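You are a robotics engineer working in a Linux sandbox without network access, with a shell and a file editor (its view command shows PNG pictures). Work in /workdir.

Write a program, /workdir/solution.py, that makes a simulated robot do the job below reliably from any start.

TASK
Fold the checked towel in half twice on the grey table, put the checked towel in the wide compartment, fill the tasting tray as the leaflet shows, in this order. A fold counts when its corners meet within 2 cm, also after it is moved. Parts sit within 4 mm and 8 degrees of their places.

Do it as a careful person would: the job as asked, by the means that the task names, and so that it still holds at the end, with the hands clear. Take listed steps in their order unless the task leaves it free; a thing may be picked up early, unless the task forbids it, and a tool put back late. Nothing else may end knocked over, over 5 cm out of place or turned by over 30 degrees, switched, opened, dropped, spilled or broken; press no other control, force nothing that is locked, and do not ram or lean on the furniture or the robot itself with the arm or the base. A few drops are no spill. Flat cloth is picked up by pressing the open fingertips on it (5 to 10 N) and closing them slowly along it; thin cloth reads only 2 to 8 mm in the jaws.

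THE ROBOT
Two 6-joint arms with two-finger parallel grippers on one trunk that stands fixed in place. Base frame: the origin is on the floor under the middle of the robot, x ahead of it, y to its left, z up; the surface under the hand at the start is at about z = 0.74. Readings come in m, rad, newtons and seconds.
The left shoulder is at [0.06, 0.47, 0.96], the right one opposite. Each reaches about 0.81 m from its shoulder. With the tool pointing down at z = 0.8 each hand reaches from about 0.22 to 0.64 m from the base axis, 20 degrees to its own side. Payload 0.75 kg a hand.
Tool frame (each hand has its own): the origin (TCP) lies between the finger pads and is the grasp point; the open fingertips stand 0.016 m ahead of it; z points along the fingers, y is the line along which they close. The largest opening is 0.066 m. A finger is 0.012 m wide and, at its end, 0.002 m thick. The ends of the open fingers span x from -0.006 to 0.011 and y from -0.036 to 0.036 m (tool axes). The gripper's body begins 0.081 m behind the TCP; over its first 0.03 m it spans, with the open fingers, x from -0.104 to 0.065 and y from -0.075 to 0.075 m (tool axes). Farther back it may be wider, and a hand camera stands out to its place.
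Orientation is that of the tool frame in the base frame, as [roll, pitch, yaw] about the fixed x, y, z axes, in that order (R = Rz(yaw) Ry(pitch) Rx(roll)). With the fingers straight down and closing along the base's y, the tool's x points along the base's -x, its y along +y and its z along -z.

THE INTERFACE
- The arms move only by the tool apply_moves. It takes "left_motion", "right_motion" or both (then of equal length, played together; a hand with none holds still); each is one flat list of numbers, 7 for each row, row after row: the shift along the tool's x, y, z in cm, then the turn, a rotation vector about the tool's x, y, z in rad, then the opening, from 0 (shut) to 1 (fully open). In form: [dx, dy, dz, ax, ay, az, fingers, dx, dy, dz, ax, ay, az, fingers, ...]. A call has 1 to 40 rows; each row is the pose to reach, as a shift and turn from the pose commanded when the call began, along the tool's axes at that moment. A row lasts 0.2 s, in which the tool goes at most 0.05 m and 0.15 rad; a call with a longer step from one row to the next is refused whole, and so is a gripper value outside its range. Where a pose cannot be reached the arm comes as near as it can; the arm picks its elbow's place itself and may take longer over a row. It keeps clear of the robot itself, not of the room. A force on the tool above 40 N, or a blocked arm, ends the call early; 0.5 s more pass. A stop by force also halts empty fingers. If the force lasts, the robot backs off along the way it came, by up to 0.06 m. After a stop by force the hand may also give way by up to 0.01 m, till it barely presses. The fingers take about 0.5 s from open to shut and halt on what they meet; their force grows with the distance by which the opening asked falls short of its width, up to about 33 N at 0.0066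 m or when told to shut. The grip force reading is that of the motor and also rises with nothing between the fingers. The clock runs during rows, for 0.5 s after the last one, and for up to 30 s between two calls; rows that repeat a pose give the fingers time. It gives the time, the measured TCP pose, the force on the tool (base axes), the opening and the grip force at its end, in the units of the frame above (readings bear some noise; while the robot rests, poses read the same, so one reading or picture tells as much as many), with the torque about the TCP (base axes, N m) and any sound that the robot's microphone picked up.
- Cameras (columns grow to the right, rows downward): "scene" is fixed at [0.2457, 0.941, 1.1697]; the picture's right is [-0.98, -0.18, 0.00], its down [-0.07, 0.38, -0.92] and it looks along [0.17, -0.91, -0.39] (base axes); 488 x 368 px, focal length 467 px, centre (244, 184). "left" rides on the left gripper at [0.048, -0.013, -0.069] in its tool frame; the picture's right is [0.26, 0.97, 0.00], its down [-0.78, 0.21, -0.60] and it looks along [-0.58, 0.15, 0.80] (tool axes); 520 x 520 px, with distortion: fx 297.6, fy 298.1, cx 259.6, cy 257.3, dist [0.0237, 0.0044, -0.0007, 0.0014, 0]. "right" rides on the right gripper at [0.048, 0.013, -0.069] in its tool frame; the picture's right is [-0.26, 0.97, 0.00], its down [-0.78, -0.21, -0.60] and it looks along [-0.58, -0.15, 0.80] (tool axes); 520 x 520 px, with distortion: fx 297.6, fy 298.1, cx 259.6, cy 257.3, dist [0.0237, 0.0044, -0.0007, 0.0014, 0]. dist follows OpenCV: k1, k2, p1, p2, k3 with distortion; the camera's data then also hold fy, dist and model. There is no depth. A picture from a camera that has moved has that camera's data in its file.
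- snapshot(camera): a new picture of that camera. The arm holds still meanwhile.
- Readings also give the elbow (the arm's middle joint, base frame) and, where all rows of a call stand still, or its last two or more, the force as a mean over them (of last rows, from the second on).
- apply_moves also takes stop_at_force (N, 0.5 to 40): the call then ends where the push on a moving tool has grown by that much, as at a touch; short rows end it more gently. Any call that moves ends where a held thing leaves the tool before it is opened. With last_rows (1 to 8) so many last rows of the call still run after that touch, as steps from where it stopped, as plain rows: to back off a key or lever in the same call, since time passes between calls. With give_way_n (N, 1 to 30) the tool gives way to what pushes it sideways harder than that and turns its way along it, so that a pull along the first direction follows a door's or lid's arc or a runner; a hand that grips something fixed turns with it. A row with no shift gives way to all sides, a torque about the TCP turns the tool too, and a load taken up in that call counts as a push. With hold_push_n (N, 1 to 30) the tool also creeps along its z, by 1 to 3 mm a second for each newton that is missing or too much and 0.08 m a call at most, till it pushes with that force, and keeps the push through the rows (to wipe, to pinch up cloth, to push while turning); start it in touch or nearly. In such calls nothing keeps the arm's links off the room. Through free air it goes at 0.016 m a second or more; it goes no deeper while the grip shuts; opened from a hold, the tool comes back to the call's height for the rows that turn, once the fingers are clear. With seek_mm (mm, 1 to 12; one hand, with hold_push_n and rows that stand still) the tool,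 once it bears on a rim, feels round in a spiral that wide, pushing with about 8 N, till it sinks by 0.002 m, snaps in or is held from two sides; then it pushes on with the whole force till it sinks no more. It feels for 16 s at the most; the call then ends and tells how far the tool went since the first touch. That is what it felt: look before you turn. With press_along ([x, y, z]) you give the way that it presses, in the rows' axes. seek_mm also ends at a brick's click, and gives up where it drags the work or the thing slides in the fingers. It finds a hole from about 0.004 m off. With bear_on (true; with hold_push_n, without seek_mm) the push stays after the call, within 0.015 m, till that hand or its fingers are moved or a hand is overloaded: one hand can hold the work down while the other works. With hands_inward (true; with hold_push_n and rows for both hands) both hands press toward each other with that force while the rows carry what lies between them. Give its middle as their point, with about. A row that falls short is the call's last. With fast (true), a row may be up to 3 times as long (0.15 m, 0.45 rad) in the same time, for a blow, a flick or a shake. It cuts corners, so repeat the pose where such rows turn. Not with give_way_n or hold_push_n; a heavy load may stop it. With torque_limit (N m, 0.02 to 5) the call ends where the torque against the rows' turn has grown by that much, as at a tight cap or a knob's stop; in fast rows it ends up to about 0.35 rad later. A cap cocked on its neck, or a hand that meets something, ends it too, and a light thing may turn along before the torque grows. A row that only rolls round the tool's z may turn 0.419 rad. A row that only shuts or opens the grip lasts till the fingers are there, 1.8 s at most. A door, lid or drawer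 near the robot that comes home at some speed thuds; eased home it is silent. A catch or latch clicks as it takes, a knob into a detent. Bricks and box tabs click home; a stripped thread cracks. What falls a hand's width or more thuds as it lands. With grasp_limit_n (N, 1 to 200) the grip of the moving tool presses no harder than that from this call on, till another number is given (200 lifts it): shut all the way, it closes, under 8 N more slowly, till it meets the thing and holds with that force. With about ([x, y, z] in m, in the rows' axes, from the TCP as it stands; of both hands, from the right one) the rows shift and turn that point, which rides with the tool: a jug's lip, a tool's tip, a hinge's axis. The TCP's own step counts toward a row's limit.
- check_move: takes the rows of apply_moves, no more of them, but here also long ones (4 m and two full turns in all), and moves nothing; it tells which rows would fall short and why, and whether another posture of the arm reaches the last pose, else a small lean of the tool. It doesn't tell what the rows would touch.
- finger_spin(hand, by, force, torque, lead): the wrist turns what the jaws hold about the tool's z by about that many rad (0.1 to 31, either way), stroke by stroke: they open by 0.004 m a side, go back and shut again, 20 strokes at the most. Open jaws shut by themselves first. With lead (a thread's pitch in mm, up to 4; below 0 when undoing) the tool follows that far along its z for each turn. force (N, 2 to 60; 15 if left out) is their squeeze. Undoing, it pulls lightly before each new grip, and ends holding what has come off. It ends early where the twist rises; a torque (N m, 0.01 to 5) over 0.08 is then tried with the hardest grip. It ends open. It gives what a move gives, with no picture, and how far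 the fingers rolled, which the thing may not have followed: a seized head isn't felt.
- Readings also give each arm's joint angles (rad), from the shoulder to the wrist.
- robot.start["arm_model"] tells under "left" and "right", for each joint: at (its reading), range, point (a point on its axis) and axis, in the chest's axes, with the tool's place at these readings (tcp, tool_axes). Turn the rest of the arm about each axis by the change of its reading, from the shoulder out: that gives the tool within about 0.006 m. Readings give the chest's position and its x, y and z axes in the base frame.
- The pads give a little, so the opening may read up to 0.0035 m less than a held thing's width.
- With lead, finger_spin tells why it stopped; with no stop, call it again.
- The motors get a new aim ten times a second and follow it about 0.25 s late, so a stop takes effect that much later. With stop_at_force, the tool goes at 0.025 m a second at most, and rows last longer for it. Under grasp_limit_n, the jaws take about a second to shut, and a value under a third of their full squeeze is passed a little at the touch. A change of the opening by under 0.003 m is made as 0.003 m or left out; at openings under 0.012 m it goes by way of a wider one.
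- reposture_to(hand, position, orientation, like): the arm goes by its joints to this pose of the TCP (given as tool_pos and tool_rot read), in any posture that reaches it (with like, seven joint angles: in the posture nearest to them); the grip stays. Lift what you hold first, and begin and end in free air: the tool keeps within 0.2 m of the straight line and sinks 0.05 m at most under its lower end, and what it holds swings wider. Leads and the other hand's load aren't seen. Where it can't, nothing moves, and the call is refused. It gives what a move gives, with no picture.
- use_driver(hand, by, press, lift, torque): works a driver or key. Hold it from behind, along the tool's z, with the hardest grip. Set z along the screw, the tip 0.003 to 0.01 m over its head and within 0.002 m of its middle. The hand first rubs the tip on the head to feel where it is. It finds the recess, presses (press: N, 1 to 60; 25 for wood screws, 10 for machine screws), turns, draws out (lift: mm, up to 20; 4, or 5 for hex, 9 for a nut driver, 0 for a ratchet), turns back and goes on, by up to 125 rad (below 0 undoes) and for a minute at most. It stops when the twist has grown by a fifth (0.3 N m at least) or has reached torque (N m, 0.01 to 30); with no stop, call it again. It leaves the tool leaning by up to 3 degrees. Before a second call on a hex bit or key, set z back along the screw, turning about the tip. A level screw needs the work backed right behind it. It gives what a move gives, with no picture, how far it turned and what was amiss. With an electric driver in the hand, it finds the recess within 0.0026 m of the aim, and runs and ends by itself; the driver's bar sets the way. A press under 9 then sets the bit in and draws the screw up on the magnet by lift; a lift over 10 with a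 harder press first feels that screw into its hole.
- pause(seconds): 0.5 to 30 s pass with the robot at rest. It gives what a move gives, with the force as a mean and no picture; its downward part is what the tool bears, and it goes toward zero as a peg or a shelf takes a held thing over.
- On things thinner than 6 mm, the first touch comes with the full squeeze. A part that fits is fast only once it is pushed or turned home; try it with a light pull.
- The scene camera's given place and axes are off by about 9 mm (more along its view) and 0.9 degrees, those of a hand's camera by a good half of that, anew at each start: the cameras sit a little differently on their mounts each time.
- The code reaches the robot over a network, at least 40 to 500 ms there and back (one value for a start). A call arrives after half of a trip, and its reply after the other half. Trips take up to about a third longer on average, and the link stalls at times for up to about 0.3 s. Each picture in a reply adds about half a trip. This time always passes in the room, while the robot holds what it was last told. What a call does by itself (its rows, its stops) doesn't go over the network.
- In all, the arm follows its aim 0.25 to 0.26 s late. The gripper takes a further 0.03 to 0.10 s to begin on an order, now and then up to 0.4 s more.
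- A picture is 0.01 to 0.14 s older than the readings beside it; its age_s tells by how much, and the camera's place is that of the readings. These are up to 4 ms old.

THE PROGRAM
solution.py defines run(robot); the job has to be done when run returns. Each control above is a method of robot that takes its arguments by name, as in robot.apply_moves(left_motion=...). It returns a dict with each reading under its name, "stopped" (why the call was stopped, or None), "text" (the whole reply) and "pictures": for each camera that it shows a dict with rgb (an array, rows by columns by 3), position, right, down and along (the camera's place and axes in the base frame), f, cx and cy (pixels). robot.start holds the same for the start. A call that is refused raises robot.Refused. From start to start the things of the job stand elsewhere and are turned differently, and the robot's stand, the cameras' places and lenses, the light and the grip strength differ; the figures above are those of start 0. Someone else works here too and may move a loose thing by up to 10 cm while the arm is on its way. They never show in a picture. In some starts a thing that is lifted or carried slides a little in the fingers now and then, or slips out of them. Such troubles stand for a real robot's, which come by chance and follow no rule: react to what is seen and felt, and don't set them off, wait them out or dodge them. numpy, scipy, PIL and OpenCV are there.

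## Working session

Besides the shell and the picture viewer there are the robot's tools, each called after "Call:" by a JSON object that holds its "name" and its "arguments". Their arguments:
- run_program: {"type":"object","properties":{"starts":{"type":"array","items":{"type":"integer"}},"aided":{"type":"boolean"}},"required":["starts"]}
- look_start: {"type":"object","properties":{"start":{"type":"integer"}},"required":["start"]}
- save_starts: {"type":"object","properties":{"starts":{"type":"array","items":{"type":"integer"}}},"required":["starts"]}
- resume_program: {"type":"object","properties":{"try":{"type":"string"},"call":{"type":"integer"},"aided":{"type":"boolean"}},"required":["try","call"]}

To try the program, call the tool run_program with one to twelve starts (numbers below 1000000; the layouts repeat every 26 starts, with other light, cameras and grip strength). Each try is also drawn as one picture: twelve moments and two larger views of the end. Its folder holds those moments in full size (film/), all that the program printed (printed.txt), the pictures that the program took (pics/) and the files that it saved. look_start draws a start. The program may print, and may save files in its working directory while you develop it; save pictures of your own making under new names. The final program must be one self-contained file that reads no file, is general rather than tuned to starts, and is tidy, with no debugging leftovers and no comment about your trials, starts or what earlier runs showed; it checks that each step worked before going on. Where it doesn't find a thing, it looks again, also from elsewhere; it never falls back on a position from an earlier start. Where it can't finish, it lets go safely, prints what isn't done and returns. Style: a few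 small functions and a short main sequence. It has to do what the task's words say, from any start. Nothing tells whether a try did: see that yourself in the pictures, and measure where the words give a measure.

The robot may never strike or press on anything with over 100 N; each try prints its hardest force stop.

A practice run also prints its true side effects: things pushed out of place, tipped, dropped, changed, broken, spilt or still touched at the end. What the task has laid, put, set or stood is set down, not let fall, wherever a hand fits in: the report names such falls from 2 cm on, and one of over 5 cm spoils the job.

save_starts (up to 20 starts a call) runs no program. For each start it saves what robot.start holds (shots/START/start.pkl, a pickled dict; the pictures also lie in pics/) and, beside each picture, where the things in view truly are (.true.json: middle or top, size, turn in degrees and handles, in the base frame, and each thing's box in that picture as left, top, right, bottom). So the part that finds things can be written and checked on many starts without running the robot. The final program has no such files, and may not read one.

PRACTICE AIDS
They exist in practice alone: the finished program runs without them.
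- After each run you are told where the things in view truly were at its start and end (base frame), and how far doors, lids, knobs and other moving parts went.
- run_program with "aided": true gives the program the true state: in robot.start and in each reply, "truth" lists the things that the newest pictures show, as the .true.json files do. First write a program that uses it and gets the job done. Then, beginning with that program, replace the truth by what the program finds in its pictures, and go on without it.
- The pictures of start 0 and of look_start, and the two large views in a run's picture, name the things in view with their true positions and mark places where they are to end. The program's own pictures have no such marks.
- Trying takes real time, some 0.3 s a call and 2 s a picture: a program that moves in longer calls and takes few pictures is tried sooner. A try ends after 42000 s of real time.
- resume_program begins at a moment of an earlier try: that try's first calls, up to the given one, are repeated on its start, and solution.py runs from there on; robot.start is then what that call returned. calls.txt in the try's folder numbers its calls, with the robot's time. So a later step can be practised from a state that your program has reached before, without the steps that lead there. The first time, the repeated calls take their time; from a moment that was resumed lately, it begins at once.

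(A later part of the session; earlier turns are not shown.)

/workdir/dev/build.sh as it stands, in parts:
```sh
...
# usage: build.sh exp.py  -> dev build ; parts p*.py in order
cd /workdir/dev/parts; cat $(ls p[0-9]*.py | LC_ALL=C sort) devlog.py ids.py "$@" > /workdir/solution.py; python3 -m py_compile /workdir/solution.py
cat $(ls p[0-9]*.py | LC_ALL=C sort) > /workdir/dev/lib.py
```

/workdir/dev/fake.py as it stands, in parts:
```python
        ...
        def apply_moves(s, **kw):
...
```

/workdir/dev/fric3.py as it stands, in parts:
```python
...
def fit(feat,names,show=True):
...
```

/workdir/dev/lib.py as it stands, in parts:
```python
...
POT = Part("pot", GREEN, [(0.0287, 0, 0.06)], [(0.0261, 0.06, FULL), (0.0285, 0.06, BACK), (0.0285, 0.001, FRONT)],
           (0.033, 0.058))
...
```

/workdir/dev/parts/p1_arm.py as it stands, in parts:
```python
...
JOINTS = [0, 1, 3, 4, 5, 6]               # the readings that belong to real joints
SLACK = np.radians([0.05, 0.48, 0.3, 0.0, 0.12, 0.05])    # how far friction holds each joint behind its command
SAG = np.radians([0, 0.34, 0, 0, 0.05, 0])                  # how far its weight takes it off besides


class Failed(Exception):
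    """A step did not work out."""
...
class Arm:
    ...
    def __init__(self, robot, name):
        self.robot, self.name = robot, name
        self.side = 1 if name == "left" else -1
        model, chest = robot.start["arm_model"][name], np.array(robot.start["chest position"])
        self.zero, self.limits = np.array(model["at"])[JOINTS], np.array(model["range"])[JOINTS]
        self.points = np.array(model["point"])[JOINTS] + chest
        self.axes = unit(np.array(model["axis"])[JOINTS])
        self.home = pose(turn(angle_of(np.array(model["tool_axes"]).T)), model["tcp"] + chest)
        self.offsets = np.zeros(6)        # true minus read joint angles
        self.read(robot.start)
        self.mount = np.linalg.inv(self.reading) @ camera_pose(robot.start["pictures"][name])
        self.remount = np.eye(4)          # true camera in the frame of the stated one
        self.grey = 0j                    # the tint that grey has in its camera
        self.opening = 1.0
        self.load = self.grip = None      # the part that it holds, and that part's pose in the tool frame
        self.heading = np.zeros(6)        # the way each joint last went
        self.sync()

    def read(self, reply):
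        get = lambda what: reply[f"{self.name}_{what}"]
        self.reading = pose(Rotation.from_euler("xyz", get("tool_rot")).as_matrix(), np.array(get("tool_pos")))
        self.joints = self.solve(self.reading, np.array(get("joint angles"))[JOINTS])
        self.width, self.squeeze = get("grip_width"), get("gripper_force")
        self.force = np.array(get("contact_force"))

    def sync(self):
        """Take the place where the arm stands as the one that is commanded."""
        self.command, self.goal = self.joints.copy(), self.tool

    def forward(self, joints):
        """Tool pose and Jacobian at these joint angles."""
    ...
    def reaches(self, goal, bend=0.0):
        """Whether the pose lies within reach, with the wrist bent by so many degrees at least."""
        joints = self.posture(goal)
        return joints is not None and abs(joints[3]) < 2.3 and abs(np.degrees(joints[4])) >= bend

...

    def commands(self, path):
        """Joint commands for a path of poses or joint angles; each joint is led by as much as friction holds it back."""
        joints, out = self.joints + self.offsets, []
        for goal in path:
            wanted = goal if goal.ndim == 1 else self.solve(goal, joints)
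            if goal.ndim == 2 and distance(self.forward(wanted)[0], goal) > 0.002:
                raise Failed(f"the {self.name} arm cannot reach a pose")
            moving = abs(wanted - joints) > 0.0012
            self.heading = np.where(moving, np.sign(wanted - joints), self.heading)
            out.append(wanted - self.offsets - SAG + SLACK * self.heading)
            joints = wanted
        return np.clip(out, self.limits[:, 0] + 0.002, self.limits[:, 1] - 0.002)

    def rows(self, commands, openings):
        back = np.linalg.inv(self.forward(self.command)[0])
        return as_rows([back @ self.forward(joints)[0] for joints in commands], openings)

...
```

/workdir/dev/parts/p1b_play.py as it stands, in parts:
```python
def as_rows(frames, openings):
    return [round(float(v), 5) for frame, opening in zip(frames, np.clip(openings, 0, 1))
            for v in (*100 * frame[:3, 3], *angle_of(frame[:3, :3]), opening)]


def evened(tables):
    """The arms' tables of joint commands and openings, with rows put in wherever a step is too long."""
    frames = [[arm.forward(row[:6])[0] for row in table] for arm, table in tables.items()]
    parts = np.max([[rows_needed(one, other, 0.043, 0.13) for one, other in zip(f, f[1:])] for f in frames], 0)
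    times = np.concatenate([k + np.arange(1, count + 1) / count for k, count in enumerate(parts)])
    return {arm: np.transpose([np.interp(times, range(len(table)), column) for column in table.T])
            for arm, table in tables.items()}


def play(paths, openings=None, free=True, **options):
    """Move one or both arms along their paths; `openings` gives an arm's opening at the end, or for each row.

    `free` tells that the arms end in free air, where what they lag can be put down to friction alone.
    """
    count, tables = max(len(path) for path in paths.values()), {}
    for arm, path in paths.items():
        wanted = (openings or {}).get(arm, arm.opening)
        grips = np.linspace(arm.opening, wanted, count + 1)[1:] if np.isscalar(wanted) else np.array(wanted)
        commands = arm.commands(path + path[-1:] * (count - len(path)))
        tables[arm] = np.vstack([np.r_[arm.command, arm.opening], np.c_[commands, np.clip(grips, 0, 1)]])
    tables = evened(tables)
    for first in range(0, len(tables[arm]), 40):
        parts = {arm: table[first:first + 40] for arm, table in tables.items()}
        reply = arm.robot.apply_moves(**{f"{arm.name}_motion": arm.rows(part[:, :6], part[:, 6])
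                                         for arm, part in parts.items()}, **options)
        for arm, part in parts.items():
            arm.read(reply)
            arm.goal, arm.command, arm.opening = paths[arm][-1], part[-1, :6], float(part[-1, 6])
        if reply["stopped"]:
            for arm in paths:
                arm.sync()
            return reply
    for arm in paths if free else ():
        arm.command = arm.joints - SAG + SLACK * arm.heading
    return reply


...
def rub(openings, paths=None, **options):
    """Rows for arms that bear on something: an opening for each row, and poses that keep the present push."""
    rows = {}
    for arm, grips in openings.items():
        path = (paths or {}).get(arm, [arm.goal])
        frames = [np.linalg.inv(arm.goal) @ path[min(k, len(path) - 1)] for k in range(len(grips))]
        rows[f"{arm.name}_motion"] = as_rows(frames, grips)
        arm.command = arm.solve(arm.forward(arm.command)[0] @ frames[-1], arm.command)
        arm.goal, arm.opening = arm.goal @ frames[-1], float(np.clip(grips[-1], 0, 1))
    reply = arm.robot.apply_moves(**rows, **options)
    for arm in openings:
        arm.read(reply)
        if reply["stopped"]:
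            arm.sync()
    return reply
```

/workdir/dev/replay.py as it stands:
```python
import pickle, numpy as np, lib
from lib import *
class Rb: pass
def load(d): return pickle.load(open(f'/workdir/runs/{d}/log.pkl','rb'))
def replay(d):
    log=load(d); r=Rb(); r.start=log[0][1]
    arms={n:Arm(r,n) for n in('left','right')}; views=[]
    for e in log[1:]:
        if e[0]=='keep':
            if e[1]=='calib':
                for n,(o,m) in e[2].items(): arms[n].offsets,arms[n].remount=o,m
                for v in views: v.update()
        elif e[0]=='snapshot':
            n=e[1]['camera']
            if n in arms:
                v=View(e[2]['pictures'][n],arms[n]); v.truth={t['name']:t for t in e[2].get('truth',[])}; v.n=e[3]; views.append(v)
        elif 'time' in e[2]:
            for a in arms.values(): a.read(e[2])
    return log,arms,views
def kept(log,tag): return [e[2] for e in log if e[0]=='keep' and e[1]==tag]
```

View /workdir/runs/022_start19/film/05_125s.png

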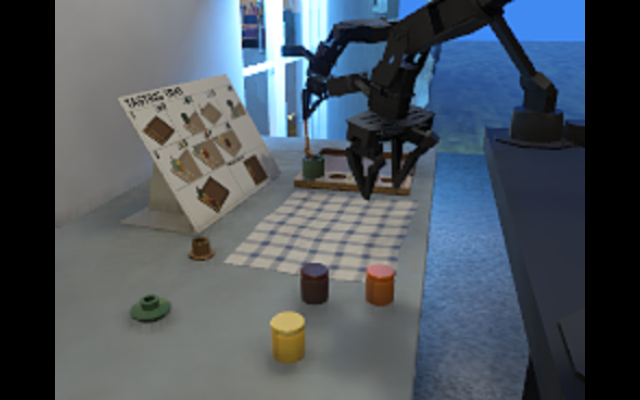

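```bash
cd /workdir/dev; cat > fric5.py <<'E'
from fric3 import *
def F(l,j):
    rt,r2,r4=abs(l['J'][2,1]),abs(l['J'][2,2]),0; G=5*rt-4*r2-1.05; h=l['h'][j]
    return rt,r2,G,h
def f1(l,j):
    rt,r2,G,h=F(l,j); return [1,G,h,h*G]
def f2(l,j):
    rt,r2,G,h=F(l,j); e=(l['q'][2]-90)/45; return [1,G,r2-.3,e,h,h*G,h*(r2-.3),h*e]
r,jj,ss,LL,E=fit(f1,'1 G h hG'); print(E.mean(0))
G=np.array([F(l,0)[2] for l in LL]); print(np.percentile(G,[1,10,50,90,99]))
r,jj,ss,LL,E=fit(f2,'1 G r2 e h hG hr2 he'); print(E.mean(0))
for j in range(3): print(j,np.percentile(abs(r[jj==j]),[50,90,99,100]))
q=np.array([l['q'] for l in LL]); H=np.array([l['h'][j] for l,j in zip(LL,jj)])
for lo in range(20,140,15):
    m=(jj==2)&(q[:,2]>lo)&(q[:,2]<lo+15); 
    if m.sum()>5: print(lo,m.sum(),[(np.median(r[m&(H==s)]).round(2),np.std(r[m&(H==s)]).round(2)) for s in(1,-1) if (m&(H==s)).any()])
E
python3 fric5.py
```

```text
1 G h hG
0 916 [ 0.03 -0.06  0.05 -0.19] mad 0.141
1 1614 [-1.02 -0.66  0.75  0.34] mad 0.163
2 1211 [-0.39  0.05  0.4  -0.07] mad 0.246
3 752 [ 0.04  0.02  0.17 -0.02] mad 0.204
4 1492 [-0.03 -0.12  0.18 -0.01] mad 0.244
5 976 [ 0.06 -0.04  0.15 -0.05] mad 0.248
[-0.03 -0.04 -0.72 -0.69  1.16  0.04]
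[-0.86 -0.39  0.17  0.53  0.79]
1 G r2 e h hG hr2 he
0 916 [ 0.05  0.06 -0.08  0.12  0.06 -0.17  0.31  0.02] mad 0.141
1 1614 [-1.04 -0.7   0.01 -0.03  0.77  0.27  0.02 -0.09] mad 0.159
2 1211 [-0.49  0.18  0.23  0.23  0.39 -0.15 -0.36 -0.15] mad 0.252
3 752 [ 0.09 -0.12 -0.39 -0.14  0.16 -0.16  1.03 -0.12] mad 0.199
4 1492 [ 0.06 -0.25 -0.96 -0.23  0.14  0.03 -0.37  0.  ] mad 0.234
5 976 [ 0.07 -0.01  0.39  0.04  0.15 -0.18  0.11 -0.12] mad 0.256
[-0.04 -0.03 -0.81 -0.68  1.19  0.04]
0 [0.1  0.25 0.43 1.42]
1 [0.11 0.35 0.69 0.93]
2 [0.17 0.51 1.1  1.95]
20 14 [(np.float64(0.49), np.float64(0.9))]
35 22 [(np.float64(0.17), np.float64(0.52))]
50 76 [(np.float64(0.05), np.float64(0.34)), (np.float64(-0.04), np.float64(0.49))]
65 255 [(np.float64(0.03), np.float64(0.33)), (np.float64(-0.02), np.float64(0.37))]
80 325 [(np.float64(-0.01), np.float64(0.26)), (np.float64(-0.0), np.float64(0.28))]
95 278 [(np.float64(-0.01), np.float64(0.24)), (np.float64(-0.01), np.float64(0.28))]
110 192 [(np.float64(-0.01), np.float64(0.24)), (np.float64(0.0), np.float64(0.27))]
125 36 [(np.float64(0.08), np.float64(0.24))]
```

```bash
cd /workdir/dev; grep -n "seek" -B14 -A14 ../runs/021_start0/solution.py | sed -n 1,90p; python3 - <<'E'
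from replay import *
import glob
for d in sorted(glob.glob('/workdir/runs/021_start*')):
    log=pickle.load(open(d+'/log.pkl','rb')); t=0;last=None
    for e in log:
        if e[0]=='apply_moves':
            r=e[2]
            if 'seek_mm' in e[1]: print(d[-7:],e[3],round(r['time']-t,1),mm if 0 else np.round(1000*(np.array(r['right_tool_pos'])-last),1),r['right_contact_force'],[l[:170] for l in r['text'].split('\n') if not l.startswith(('left','right','chest','time'))])
            t=r['time']; last=np.array(r['right_tool_pos'])
E
```

```text
1121-    if part is not DIPPER:
1122-        take(right, part, things, [10, 15, 20] if part in JARS else [20, 15, 25])
1123-
1124-
1125-def lower_into(arm, seat, depth):
1126-    """Lower the part in the hand from just above an opening of this depth to its seat in it."""
1127-    above = lambda by: holding(arm, shifted(seat, by * UP))
1128-    height = lambda: (arm.tool @ arm.grip)[2, 3] - seat[2, 3]
1129-    checked(move({arm: above(depth + 0.003)}, step=0.01, within=0.0007))
1130-    trace("over", (arm.tool @ arm.grip)[:3, 3] - seat[:3, 3], arm.force)
1131-    move({arm: above(max(depth - 0.008, -0.002))}, step=0.004, free=False)
1132-    trace("in", (arm.tool @ arm.grip)[:3, 3] - seat[:3, 3], arm.force)
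1133-    if height() > depth - 0.004:
1134-        down = [round(float(v), 3) for v in -arm.tool[2, :3]]
1135:        reply = rub({arm: [0] * 3}, hold_push_n=5, press_along=down, seek_mm=5)
1136-        arm.sync()
1137:        trace("seek", (arm.tool @ arm.grip)[:3, 3] - seat[:3, 3], arm.force, reply["text"][:300])
1138-    if height() > 0.0015:
1139-        move({arm: shifted(arm.tool, -(height() + 0.002) * UP)}, step=0.005, free=False)
1140-    trace("down", (arm.tool @ arm.grip)[:3, 3] - seat[:3, 3], arm.force)
1141-
1142-
1143-def into_hole(arm, hole, tray, things):
1144-    """Stand the part in the hand in one of the tray's holes. Gives the tray's pose."""
1145-    seat = lambda: upright(place(tray, [HOLES[hole][0], ROW, FLOOR]))
1146-    for aside, high, reach in ((0.05, 0.03, 0.01), (0, 0.022, 0.002)):
1147-        travel(arm, holding(arm, shifted(seat(), np.array([0, aside, high]))), things)
1148-        view = arm.look()
1149-        check_grip(arm, view)
1150-        seen, share = fit_tray(view, tray, reach, free_pixels(view, {**things, arm.load: view.tool @ arm.grip}))
1151-        trace("tray", view, None, tray, seen, share)
_start0 145 17.4 [ 5.4  2.  -2.1] [-0.8, 0.7, 8.4] ['the right tool went since the first touch: [0.005, 0.0021, 0.0006]']
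_start0 258 3.8 [ -1.5  -0.7 -12.4] [-0.2, 0.0, 0.4] ['the right tool went since the first touch: [-0.0015, -0.0006, -0.0127]', 'stopped in row 3 (right hand): it sank and bears again, or is held from two sides; the commanded pose is now the measured one']
_start1 150 17.5 [ 2.7  0.4 -1.6] [6.5, 5.0, 4.9] ['the right tool went since the first touch: [0.0019, 0.0004, -0.0004]']
start11 226 3.7 [  0.2  -0.2 -11.7] [0.7, 1.0, 0.3] ['the right tool went since the first touch: [0.0005, -0.0004, -0.0118]', 'stopped in row 3 (right hand): it sank and bears again, or is held from two sides; the commanded pose is now the measured one']
start16 99 18.2 [ -5.4  -1.5 -13. ] [-4.5, -3.5, 7.8] ['the right tool went since the first touch: [-0.0058, -0.0011, -0.0027]']
_start3 195 17.0 [-3.9  0.  -4.8] [4.1, -0.4, 6.5] ['the right tool went since the first touch: [-0.0037, -0.0003, -0.005]']
_start4 136 17.5 [-0.1  2.8 -4.3] [-10.7, -9.7, 11.7] ['the right tool went since the first touch: [-0.0011, 0.0025, -0.0003]']
_start4 211 4.4 [  0.   -0.2 -11.5] [0.7, 0.0, 2.8] ['the right tool went since the first touch: [0.0001, 0.0001, -0.0115]', 'stopped in row 3 (right hand): it sank and bears again, or is held from two sides; the commanded pose is now the measured one']
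_start8 63 5.0 [ -1.6  -0.9 -12.3] [-1.5, -0.4, 3.6] ['the right tool went since the first touch: [-0.0015, -0.0009, -0.0124]', 'stopped in row 3 (right hand): it sank and bears again, or is held from two sides; the commanded pose is now the measured one']
_start8 106 17.8 [ -2.9  -0.7 -10.1] [-5.4, -5.4, 8.2] ['the right tool went since the first touch: [-0.0049, -0.0009, -0.0024]']
_start9 134 3.1 [  0.3   0.5 -10.9] [1.5, 0.3, 4.4] ['the right tool went since the first touch: [0.0004, 0.0007, -0.0107]', 'stopped in row 3 (right hand): it sank and bears again, or is held from two sides; the commanded pose is now the measured one']
```

```bash
cd /workdir/dev/parts; python3 - <<'E'
import re
s=open('p1_arm.py').read()
s=s.replace('''SLACK = np.radians([0.05, 0.48, 0.3, 0.0, 0.12, 0.05])    # how far friction holds each joint behind its command
SAG = np.radians([0, 0.34, 0, 0, 0.05, 0])                  # how far its weight takes it off besides
''','''SLACK = np.array([0.04, 0.37, 0.36, 0.15, 0.15, 0.12])     # degrees by which friction holds a joint behind its command
SAG = np.array([0, 0.33, 0.39, 0, 0.05, 0])                # and by which its weight takes it off besides
''')
s=s.replace('''    def commands(self, path):
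        """Joint commands for a path of poses or joint angles; each joint is led by as much as friction holds it back."""
''','''    def lead(self, joints):
        """How far the command has to lie from these joint angles; the shoulder lags more the farther it reaches."""
        shoulder, elbow = abs(self.forward(joints)[1][2, 1:3])
        burden = (5 * shoulder - 4 * elbow) * np.eye(6)[1]
        return np.radians((SLACK + 0.33 * burden) * self.heading - SAG - 0.66 * burden)

    def commands(self, path):
        """Joint commands for a path of poses or joint angles."""
''')
s=s.replace("out.append(wanted - self.offsets - SAG + SLACK * self.heading)","out.append(wanted - self.offsets + self.lead(wanted))")
s=s.replace('''        self.command, self.goal = self.joints.copy(), self.tool
''','''        self.command, self.goal = self.joints.copy(), self.tool
''')
s=s.replace('''        self.heading = np.zeros(6)        # the way each joint last went
        self.sync()
''','''        self.heading = np.zeros(6)        # the way each joint last went
        self.command, self.goal = self.joints + self.lead(self.joints), self.tool
''')
open('p1_arm.py','w').write(s)
s=open('p1b_play.py').read()
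s=s.replace('''    times = np.concatenate([k + np.arange(1, count + 1) / count for k, count in enumerate(parts)])
    return {arm: np.transpose([np.interp(times, range(len(table)), column) for column in table.T])
            for arm, table in tables.items()}
''','''    if parts.max() == 1:
        return {arm: table[1:] for arm, table in tables.items()}
    times = np.concatenate([[0]] + [k + np.arange(1, count + 1) / count for k, count in enumerate(parts)])
    return evened({arm: np.transpose([np.interp(times, range(len(table)), column) for column in table.T])
                   for arm, table in tables.items()})


def send(rows, **options):
    """Play each arm's rows, and take up the readings."""
    robot = next(iter(rows)).robot
    try:
        reply = robot.apply_moves(**{f"{arm.name}_motion": numbers for arm, numbers in rows.items()}, **options)
    except robot.Refused as refusal:
        raise Failed(str(refusal))
    for arm in rows:
        arm.read(reply)
    return reply
''')
s=s.replace('''        reply = arm.robot.apply_moves(**{f"{arm.name}_motion": arm.rows(part[:, :6], part[:, 6])
                                         for arm, part in parts.items()}, **options)
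        for arm, part in parts.items():
            arm.read(reply)
''','''        reply = send({arm: arm.rows(part[:, :6], part[:, 6]) for arm, part in parts.items()}, **options)
        for arm, part in parts.items():
''')
s=s.replace("arm.command = arm.joints - SAG + SLACK * arm.heading","arm.command = arm.joints + arm.lead(arm.joints)")
s=s.replace('''        rows[f"{arm.name}_motion"] = as_rows(frames, grips)''','''        rows[arm] = as_rows(frames, grips)''')
s=s.replace('''    reply = arm.robot.apply_moves(**rows, **options)
    for arm in openings:
        arm.read(reply)
        if reply["stopped"]:
            arm.sync()
''','''    reply = send(rows, **options)
    for arm in openings if reply["stopped"] else ():
        arm.sync()
''')
open('p1b_play.py','w').write(s)
s=open('devlog.py').read()
s=s.replace("s.n = 0\n","s.n = 0; s.part = POT\n")
open('devlog.py','w').write(s)
E
grep -n "SLACK\|SAG" *.py | grep -v "^exp[0-9]\.\|^exp1[0-4]" ; cat cloth5.py exp15.py; cat ../dry22.py
```

```text
p1_arm.py:11:SLACK = np.array([0.04, 0.37, 0.36, 0.15, 0.15, 0.12])     # degrees by which friction holds a joint behind its command
p1_arm.py:12:SAG = np.array([0, 0.33, 0.39, 0, 0.05, 0])                # and by which its weight takes it off besides
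p1_arm.py:222:        return np.radians((SLACK + 0.33 * burden) * self.heading - SAG - 0.66 * burden)
def xyz(c, z): return np.array([c.real, c.imag, z])
def corners(robot): return np.array(robot.thing('checked towel')['own_corners'])
def tw(robot, tag):
    t = robot.thing('checked towel'); c = corners(robot)
    note(tag, robot.last['time'], 'top', t['top_z'], 'open', t['lies_open'], 'gaps', [int(1000*norm(c[i]-c[j])) for i, j in ((0,1),(2,3),(0,3),(1,2),(0,2),(1,3))], '|', (c*1000).astype(int).tolist()); keep(tag, c)
def shot(robot, tag): robot.snapshot(camera='scene'); tw(robot, tag)
N = 14
def top_path(spot, tilt, heading, opening, z=.001, roll=0):
    toe = TIP + [0.0048*(tilt > 10), 0, 0]
    return [pose(turn(np.radians([0, roll, 0]))@aim(tilt, heading), xyz(spot, TABLE+z), toe)]*(N+1), np.linspace(opening, 0, N+1)
def edge_path(edge, out, tilt, heading, overlap, high=.004, opening=1.0, last=15.0, floor=0):
    """outer finger on the table, inner finger standing `high` above it, `overlap` inside the edge"""
    out3 = xyz(out, 0); toe = TIP + [0.0048*(tilt > 10), 0, 0]
    ws = np.linspace(opening, 0, N+1)*JAWS; path = []
    for w in ws:
        roll = np.arcsin(min(np.interp(w, [.030, .048], (np.ones(2)*high)[::-1])/max(w, 1e-6), np.sin(np.radians(last))))
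        rot = turn(roll*np.cross(UP, out3)) @ aim(tilt, heading)
        path.append(pose(rot, xyz(edge + out*(w*np.cos(roll) - overlap), TABLE+floor+.0005), toe + [0, np.sign(rot[:, 1] @ out3)*w/2, 0]))
    return path, ws/JAWS
def braced(a, g):
    tip = place(g, TIP); return pose(turn(.016*np.cross(UP, unit(at(tip - a.points[1], 0))))@g[:3, :3], tip, TIP)
def pinch(robot, plans, force=7, shut=0):
    first = {a: braced(a, p[0][0]) for a, p in plans.items()}
    down = [round(float(v), 3) for v in -list(first.values())[0][2, :3]]
    move({a: shifted(g, .022*UP) for a, g in first.items()}, {a: p[1][0] for a, p in plans.items()}, within=.002)
    move(first, step=.005, free=False)
    rub({a: [p[1][0]]*6 for a, p in plans.items()}, hold_push_n=force, press_along=down)
    mm = lambda v: np.round(v*1000).astype(int).tolist()
    txt = [(mm(a.tip - place(first[a], TIP)), round(a.force[2]), round(float(np.degrees(angle_of(p[0][0][:3,:3].T@a.tool[:3,:3])[0])), 1)) for a, p in plans.items()]
    r = rub({a: np.maximum(np.r_[p[1][1:], 0, 0], shut) for a, p in plans.items()}, {a: [braced(a, g) for g in p[0][1:]] for a, p in plans.items()})
    if r['stopped']:
        note(' stop', r['stopped'][:50], [a.width for a in plans])
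        rub({a: np.r_[np.linspace(a.width/JAWS, 0, 4)[1:], 0, 0, 0] for a in plans})
    note(' pinch', txt, '->', [(a.width, mm(a.tip - place(p[0][-1], TIP)), round(a.force[2])) for a, p in plans.items()])
    return {a: p[0][-1] for a, p in plans.items()}
def leaned(lean): return turn(np.radians(np.cross(UP, xyz(complex(lean), 0))))
def carry(goals, mid, ways, step=.012, give=-1):
    """ways: place, height, yaw, lean (complex degrees: the way the hand's body goes)"""
    paths = {a: [a.goal] for a in goals}
    for xy, z, yaw, *lean in ways:
        for more in range(0, 45, 4):
            frame = pose(leaned(sum(lean)+more*give)@turn(np.radians(yaw)*UP), xyz(xy, TABLE+z), xyz(mid, TABLE))
            if all(a.reaches(frame@g) for a, g in goals.items()): break
        count = max(rows_needed(paths[a][-1], frame@g, step) for a, g in goals.items())
        for a, g in goals.items(): paths[a] += between(paths[a][-1], frame@g, count)
    r = play({a: p[1:]+p[-1:] for a, p in paths.items()})
    if r['stopped'] or min(a.width for a in goals) < .001: note('  carry', z, r['stopped'], [a.width for a in goals])
def letgo(arms, opening=.35):
    rub({a: np.linspace(0, opening, 4)[1:] for a in arms})
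    move({a: shifted(a.goal, .05*UP) for a in arms}, step=.015)
def gaze(target, far, tilt, heading):
    rot = aim(tilt, heading); d = rot @ np.array([-np.sin(.3), 0, np.cos(.3)])
    return pose(rot, target - far*d, [.048, 0, -.069])
LAND = {'A': [(.175,.165,0), (.155,.135,0), (.09,.07,0), (.012,.010,0)],
        'B': [(.225,.165,0), (.195,.12,0), (.11,.05,0), (.012,.010,0)],
        'C': [(.175,.165,0), (.155,.135,0), (.09,.07,-15), (.015,.012,-33)],
        'D': [(.225,.165,0), (.195,.12,0), (.11,.05,-15), (.015,.012,-33)]}
def fold1(robot, arms, land, bias=(0, .004), opening=.8, inset=.028, force=7):
    L, R = arms
    sheet, robot.views = survey_towel(arms); keep('calib', {a.name: (a.offsets, a.remount) for a in arms})
    gauge = np.mean(sheet(np.array([0,.3,.3+.4j,.4j])) - flat(corners(robot))); keep('gauge', gauge); note('gauge', np.round(gauge, 4))
    tray = flat(np.array(robot.thing('tasting tray')['centre'])) + gauge
    x0 = tray.real-.135
    spots = {a: sheet(.15+bias[a is R]+.2j+a.side*(.2-inset)*1j) for a in arms}; mid = (spots[L]+spots[R])/2
    yaw = np.degrees(np.angle((spots[L]-spots[R])/1j))
    plans = {a: top_path(spots[a], 0, yaw-90*a.side, opening) for a in arms}
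    move({a: a.nearest(shifted(p[0][0], .10*UP)) for a, p in plans.items()}, {L: 1, R: 1}); L.look(); R.look()
    goals = pinch(robot, plans, force)
    carry(goals, mid, [(mid, .02, 0)])
    empty = [a for a in arms if a.width < .001]
    if empty:
        note('RETRY', [a.name for a in empty])
        carry(goals, mid, [(mid, .003, 0)]); letgo(arms, .8); shot(robot, 'retry')
        c = flat(corners(robot)) + gauge; along = (c[2]+c[3]-c[0]-c[1]); along /= abs(along)
        spots = {R: (c[0]+c[1])/2 + bias[1] + (inset+.007)*along, L: (c[2]+c[3])/2 - (inset-.007)*along}; mid = (spots[L]+spots[R])/2
        plans = {a: top_path(spots[a], 0, yaw-90*a.side, opening) for a in arms}
        goals = pinch(robot, plans, 9)
    y = max(0, tray.imag+.148+.243)*1j
    carry(goals, mid, [(mid, .05, 0)] + [(x0+dx+y, z, -yaw, lean) for dx, z, lean in LAND[land]])
    letgo(arms); shot(robot, 'fold1')
    return gauge, x0, y, tray
#  crease1, flip (overlap, high, opening, inset, lean, crease2), transfer (overlap, high, opening)
VARS = {0:(1,(.053,.003,1,.078,15,1),(.036,.005,.85)), 1:(1,(.053,.0045,1,.078,0,1),(.030,.006,.8)),
        2:(1,(.053,.006,1,.078,0,1),(.042,.005,.9)), 4:(0,(.053,.003,1,.088,0,1),(.036,.007,.85)),
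        7:(1,(.053,.0045,1,.088,15,1),(.025,.006,.75)), 8:(1,(.053,.006,1,.088,15,0),(.036,.004,.85)),
        10:(1,(.053,.003,1,.098,15,1),(.030,.004,.8)), 11:(0,(.053,.0045,1,.098,0,0),(.036,.005,.85)),
        12:(1,(.056,.006,1,.098,0,1),(.030,.006,.8)), 16:(1,(.050,.004,.95,.083,15,1),(.042,.007,.9)),
        3:(1,(.050,.005,.95,.083,0,1),(.036,.005,.85)), 9:(0,(.050,.004,.95,.073,0,1),(.030,.005,.8))}
def press(goals, opening, force=6):
    move({a: shifted(g, .03*UP) for a, g in goals.items()}, {a: opening for a in goals}, within=.003)
    move(goals, step=.005, free=False)
    rub({a: [opening]*4 for a in goals}, hold_push_n=force, press_along=[round(float(v), 3) for v in -list(goals.values())[0][2, :3]])
    note('  press', [(np.round(1000*(a.tip-place(g, TIP))).astype(int).tolist(), round(a.force[2])) for a, g in goals.items()])
    move({a: shifted(g, .035*UP) for a, g in goals.items()}, step=.012)
deg = lambda w: float(np.degrees(np.angle(w)))
def seen(robot, tag, r, k, gauge):
    e = r[0] - gauge - flat(corners(robot))[k]; note('  see', tag, np.round(1000*e), round(deg(r[1])), round(float(r[2]), 2)); return r
def least_tilt(R, spot, heading, z=.755):
    return next(t for t in range(0, 42, 3) if t > 38 or R.reaches(pose(aim(t, heading), xyz(spot, z), TIP)))
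def flip(robot, arms, gauge, tray, x0, y, views, overlap, high, opening, inset, lean, crease):
    L, R = arms
    c1, way, q = seen(robot, 'right', find_checks(views, x0+.147+y-.2j, 1, (0, -.145+.15j), -.043+.007j, .746), 1, gauge)
    end = c1 - inset*way; yE = max(tray.imag+.148+.222, .0)
    move({R: shifted(edge_path(end, -1j*way, 0, deg(way), overlap)[0][0], .05*UP), L: L.nearest(gaze(xyz(end+.33j, .745), .26, 10, -60))}, {L: 1, R: 1})
    goals = pinch(robot, {R: edge_path(end, -1j*way, 0, deg(way), overlap, high, opening)}, 5)
    goals = {R: shifted(goals[R], at(R.tip - place(goals[R], TIP), 0))}
    mid = flat(place(goals[R], TIP)); x = mid.real; yaw = -deg(way)
    carry(goals, mid, [(mid+.01j, .06, yaw), (mid-.02j, .19, yaw), (x+(yE-.26)*1j, .19, yaw), (x+(yE-.20)*1j, .17, yaw, lean*1j)], step=.02)
    move({L: L.nearest(gaze(xyz(end.real+.015+(yE-.06)*1j, .775), .30, 30, -80))}); v = L.look(); shot(robot, 'top')
    c2, way2, q = seen(robot, 'left', find_checks([v], x+inset+yE*1j, 1, (0, -.145-.13j), -.043-.043j, .746, .04), 2, gauge)
    apex = robot.thing('checked towel')['top_z'] - R.tip[2]; off = np.clip(.018+(apex-.011)*1.4, .012, .047); note('  apex', round(apex, 4), round(off, 3))
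    keep('tip', R.tool)
    move({L: shifted(L.goal, np.array([0, .07, .02]))})
    yaw += deg(way2); goal = c2 - .001 - (inset + off*1j)*way2; lean = lean*1j
    carry(goals, mid, [(goal-.085j*way2, .095, yaw, lean), (goal-.026j*way2, .04, yaw, lean), (goal, .014, yaw, lean)], give=-1j)
    L.look(); shot(robot, 'down'); note('  at', np.round(1000*(flat(R.tip)-goal)), np.round(1000*(flat(R.tip)-gauge)))
    rub({R: [.2, .4, .6, .6]})
    play({R: R.line(R.nearest(shifted(R.goal, np.array([0, .03, .004]))), step=.008)})
    move({R: R.nearest(shifted(R.goal, np.array([0, -.003, .04])))}, step=.015)
    move({R: R.nearest(pose(aim(-12, 0), xyz(c2-.10j-.09, .90)))}, {R: 1}); vl, vr = L.look(), R.look(); shot(robot, 'fold2')
    move({L: L.nearest(gaze(xyz(tray+.15j+.04, .78), .56, 48, -80))})
    K, way, q = seen(robot, 'pack', find_checks([vr], c2, way2, (0, -.145-.18j), -.007-.007j, .751), 0, gauge)
    if q < .4: K, way = c2, way2
    if crease:
        press({R: pose(aim(0, deg(way)+90), xyz((K+c2)/2+way*(-.058-.186j), TABLE+.007), TIP)}, 1); shot(robot, 'crease2')
    return (K+c2)/2, way
def twist(robot, R, gauge, K, way, to, by):
    centre = K + way*(-.072-.097j); first = 0 if by > 0 else 90; by -= deg(way)
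    tilt = next(t for t in range(0, 40, 3) if t > 36 or R.reaches(pose(aim(t, first), xyz(centre+.02j, .78), TIP)) and R.reaches(pose(aim(t, first+by), xyz(to+.01j, .78), TIP)))
    g = pose(aim(tilt, first), xyz(centre, TABLE+.007), TIP); move({R: shifted(g, .04*UP)}); move({R: g}, step=.006, free=False)
    down = [round(float(v), 3) for v in -g[2, :3]]
    rub({R: [1]*4}, hold_push_n=5, press_along=down)
    via = [pose(aim(tilt, first+by*t), xyz(centre+(to-centre)*t+.02j*np.sin(np.pi*t), TABLE+.007), TIP) for t in np.linspace(0, 1, 17)[1:]]
    rub({R: [1]*16}, {R: via}, hold_push_n=5, press_along=down); move({R: shifted(R.tool, .04*UP)}, step=.015)
    move({R: R.nearest(pose(aim(-12, 0), xyz(to-.02, .90)))}); v = R.look(); shot(robot, 'twisted')
    way *= np.exp(1j*np.radians(by))
    K = to - way*(-.072-.097j); r = seen(robot, 'pack', find_checks([v], K, way, (0, -.145-.18j), -.007-.007j, .751, .024, 15), 0, gauge)
    return r[:2] if r[2] > .4 else (K, way)
def transfer(robot, arms, gauge, tray, K, way, overlap, high, opening):
    L, R = arms; home = tray-.041j
    K, way = twist(robot, R, gauge, K, way, tray.real + (tray.imag+.148+.125)*1j, 90)
    edge, out = K + way*(-.147-.097j), -way
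    plan = edge_path(edge, out, 0, deg(out*1j), overlap, high, opening, 22)
    move({R: R.nearest(shifted(plan[0][0], .06*UP))}); R.look()
    goals = pinch(robot, {R: plan}, 5); mid = flat(place(goals[R], TIP)); shot(robot, 'pinched')
    yaw = deg(-1j/out); end = home - .07j
    carry(goals, mid, [(mid, .065, 0), (end+.05j, .065, yaw), (end, .03, yaw), (end, .022, yaw)], step=.015)
    letgo([R], .45); move({R: pose(aim(-15, 0), xyz(home-.05, .93))}, {R: 1}); v = R.look(); shot(robot, 'end')
    K, way, q = seen(robot, 'in', find_checks([v], home-.097+.07j, 1j, (0, -.145-.18j), -.007-.007j, .759, .024, 15), 0, gauge)
    if q > .4:
        press({R: pose(aim(0, deg(way)-90), xyz(K+way*(-.058-.186j), TABLE+.015), TIP)}, 1); shot(robot, 'crease3')
def run(robot):
    sid = start_id(robot); robot = Logged(robot)
    arms = L, R = Arm(robot, 'left'), Arm(robot, 'right')
    if sid not in VARS: return print(time.ctime())
    v = VARS[sid]; note(sid, v, time.ctime()[11:19])
    try:
        gauge, x0, y, tray = fold1(robot, arms, 'B', (-.002, -.001), .8)
        if v[0]: press({a: pose(aim(0, -90*a.side), xyz(x0+.004+y+a.side*.168j, TABLE+.004), TIP) for a in arms}, .05); shot(robot, 'crease1')
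        move({a: a.nearest(pose(aim(-10, -30*a.side), xyz(x0+.05+y+a.side*.15j, .90))) for a in arms}, {L: 1, R: 1}); views = [L.look(), R.look()]
        K, way = flip(robot, arms, gauge, tray, x0, y, views, *v[1])
        transfer(robot, arms, gauge, tray, K, way, *v[2])
    except (Failed, robot.Refused) as e:
        import traceback; note(traceback.format_exc()[-700:])
    finally:
        dump()
import os,sys,time; sys.path.insert(0,'/workdir'); os.makedirs('/tmp/dry',exist_ok=True)
from fake import *; from truth import *
os.chdir('/tmp/dry'); import solution as S
S.SAG=S.SAG*0; S.SLACK=S.SLACK*0
og=S.plan_grasp; osw=S.Arm.swing
for s in (map(int,sys.argv[1:]) if sys.argv[1:] else range(26)):
    st=start(s); T=truth(s); T.setdefault('tasting tray',dict(name='tasting tray',centre=[.41,-.355,.755])); st['truth']=list(T.values())
    S.survey_towel=lambda arms: (None,[]); S.find_tray=lambda v: S.upright(S.at(T['tasting tray']['centre'],.74))
    S.locate=lambda views,parts,*a: {p:S.upright(S.at(T[S.NAMES[p.name]]['centre'],.74)+[.006,0,0]) for p in parts}
    S.fit_part=lambda v,p,f,*a,**k: (f,1.); S.fit_tray=lambda v,t,*a,**k: (t,1.); S.free_pixels=lambda *a: None
    o=[]
    def pg(arm,part,foot,things,tilts):
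        t,h=og(arm,part,foot,things,tilts); tool=S.upright(foot,h)@np.linalg.inv(S.hold(part,t)); b,f=S.hand_points(S.opening_for(part)*.066)
        g=min(S.room(S.place(tool,np.vstack([b,f])),things),S.place(tool,b)[:,2].min()-.74); S.W=part.grip[1]-.001
        if arm.side>0 or t not in(10,20): o.append('%s %d/%d%s'%(part.name[:3],t,h-S.bearing(arm,foot),'(%d)'%(1000*g) if g<.018 else ''))
        return t,h
    S.plan_grasp=pg
    def sw(self,*g,**k):
        p=osw(self,*g,**k)
        if len(g)==3:
            F=np.array([self.forward(j)[0] for j in p]); j=np.array(p); stat.append((abs(j[:,3]).max(), 0 if not self.load else np.arccos(min(1,(F@self.grip)[:,2,2].min())), 0 if not self.load else (F@self.grip)[:,2,3].max()-.74))
        return p
    S.Arm.swing=sw; stat=[]
    S.note=lambda *a: print('   ',*a) if 'Trace' in str(a) or 'FAIL'==a[0] or 'Error' in str(a) else None
    r=fake_robot(S,st); t=time.time(); S.run(r); print(s,round(r.t),round(time.time()-t),*o,np.round(np.max(stat,0)*[57.3,57.3,1000]))
```

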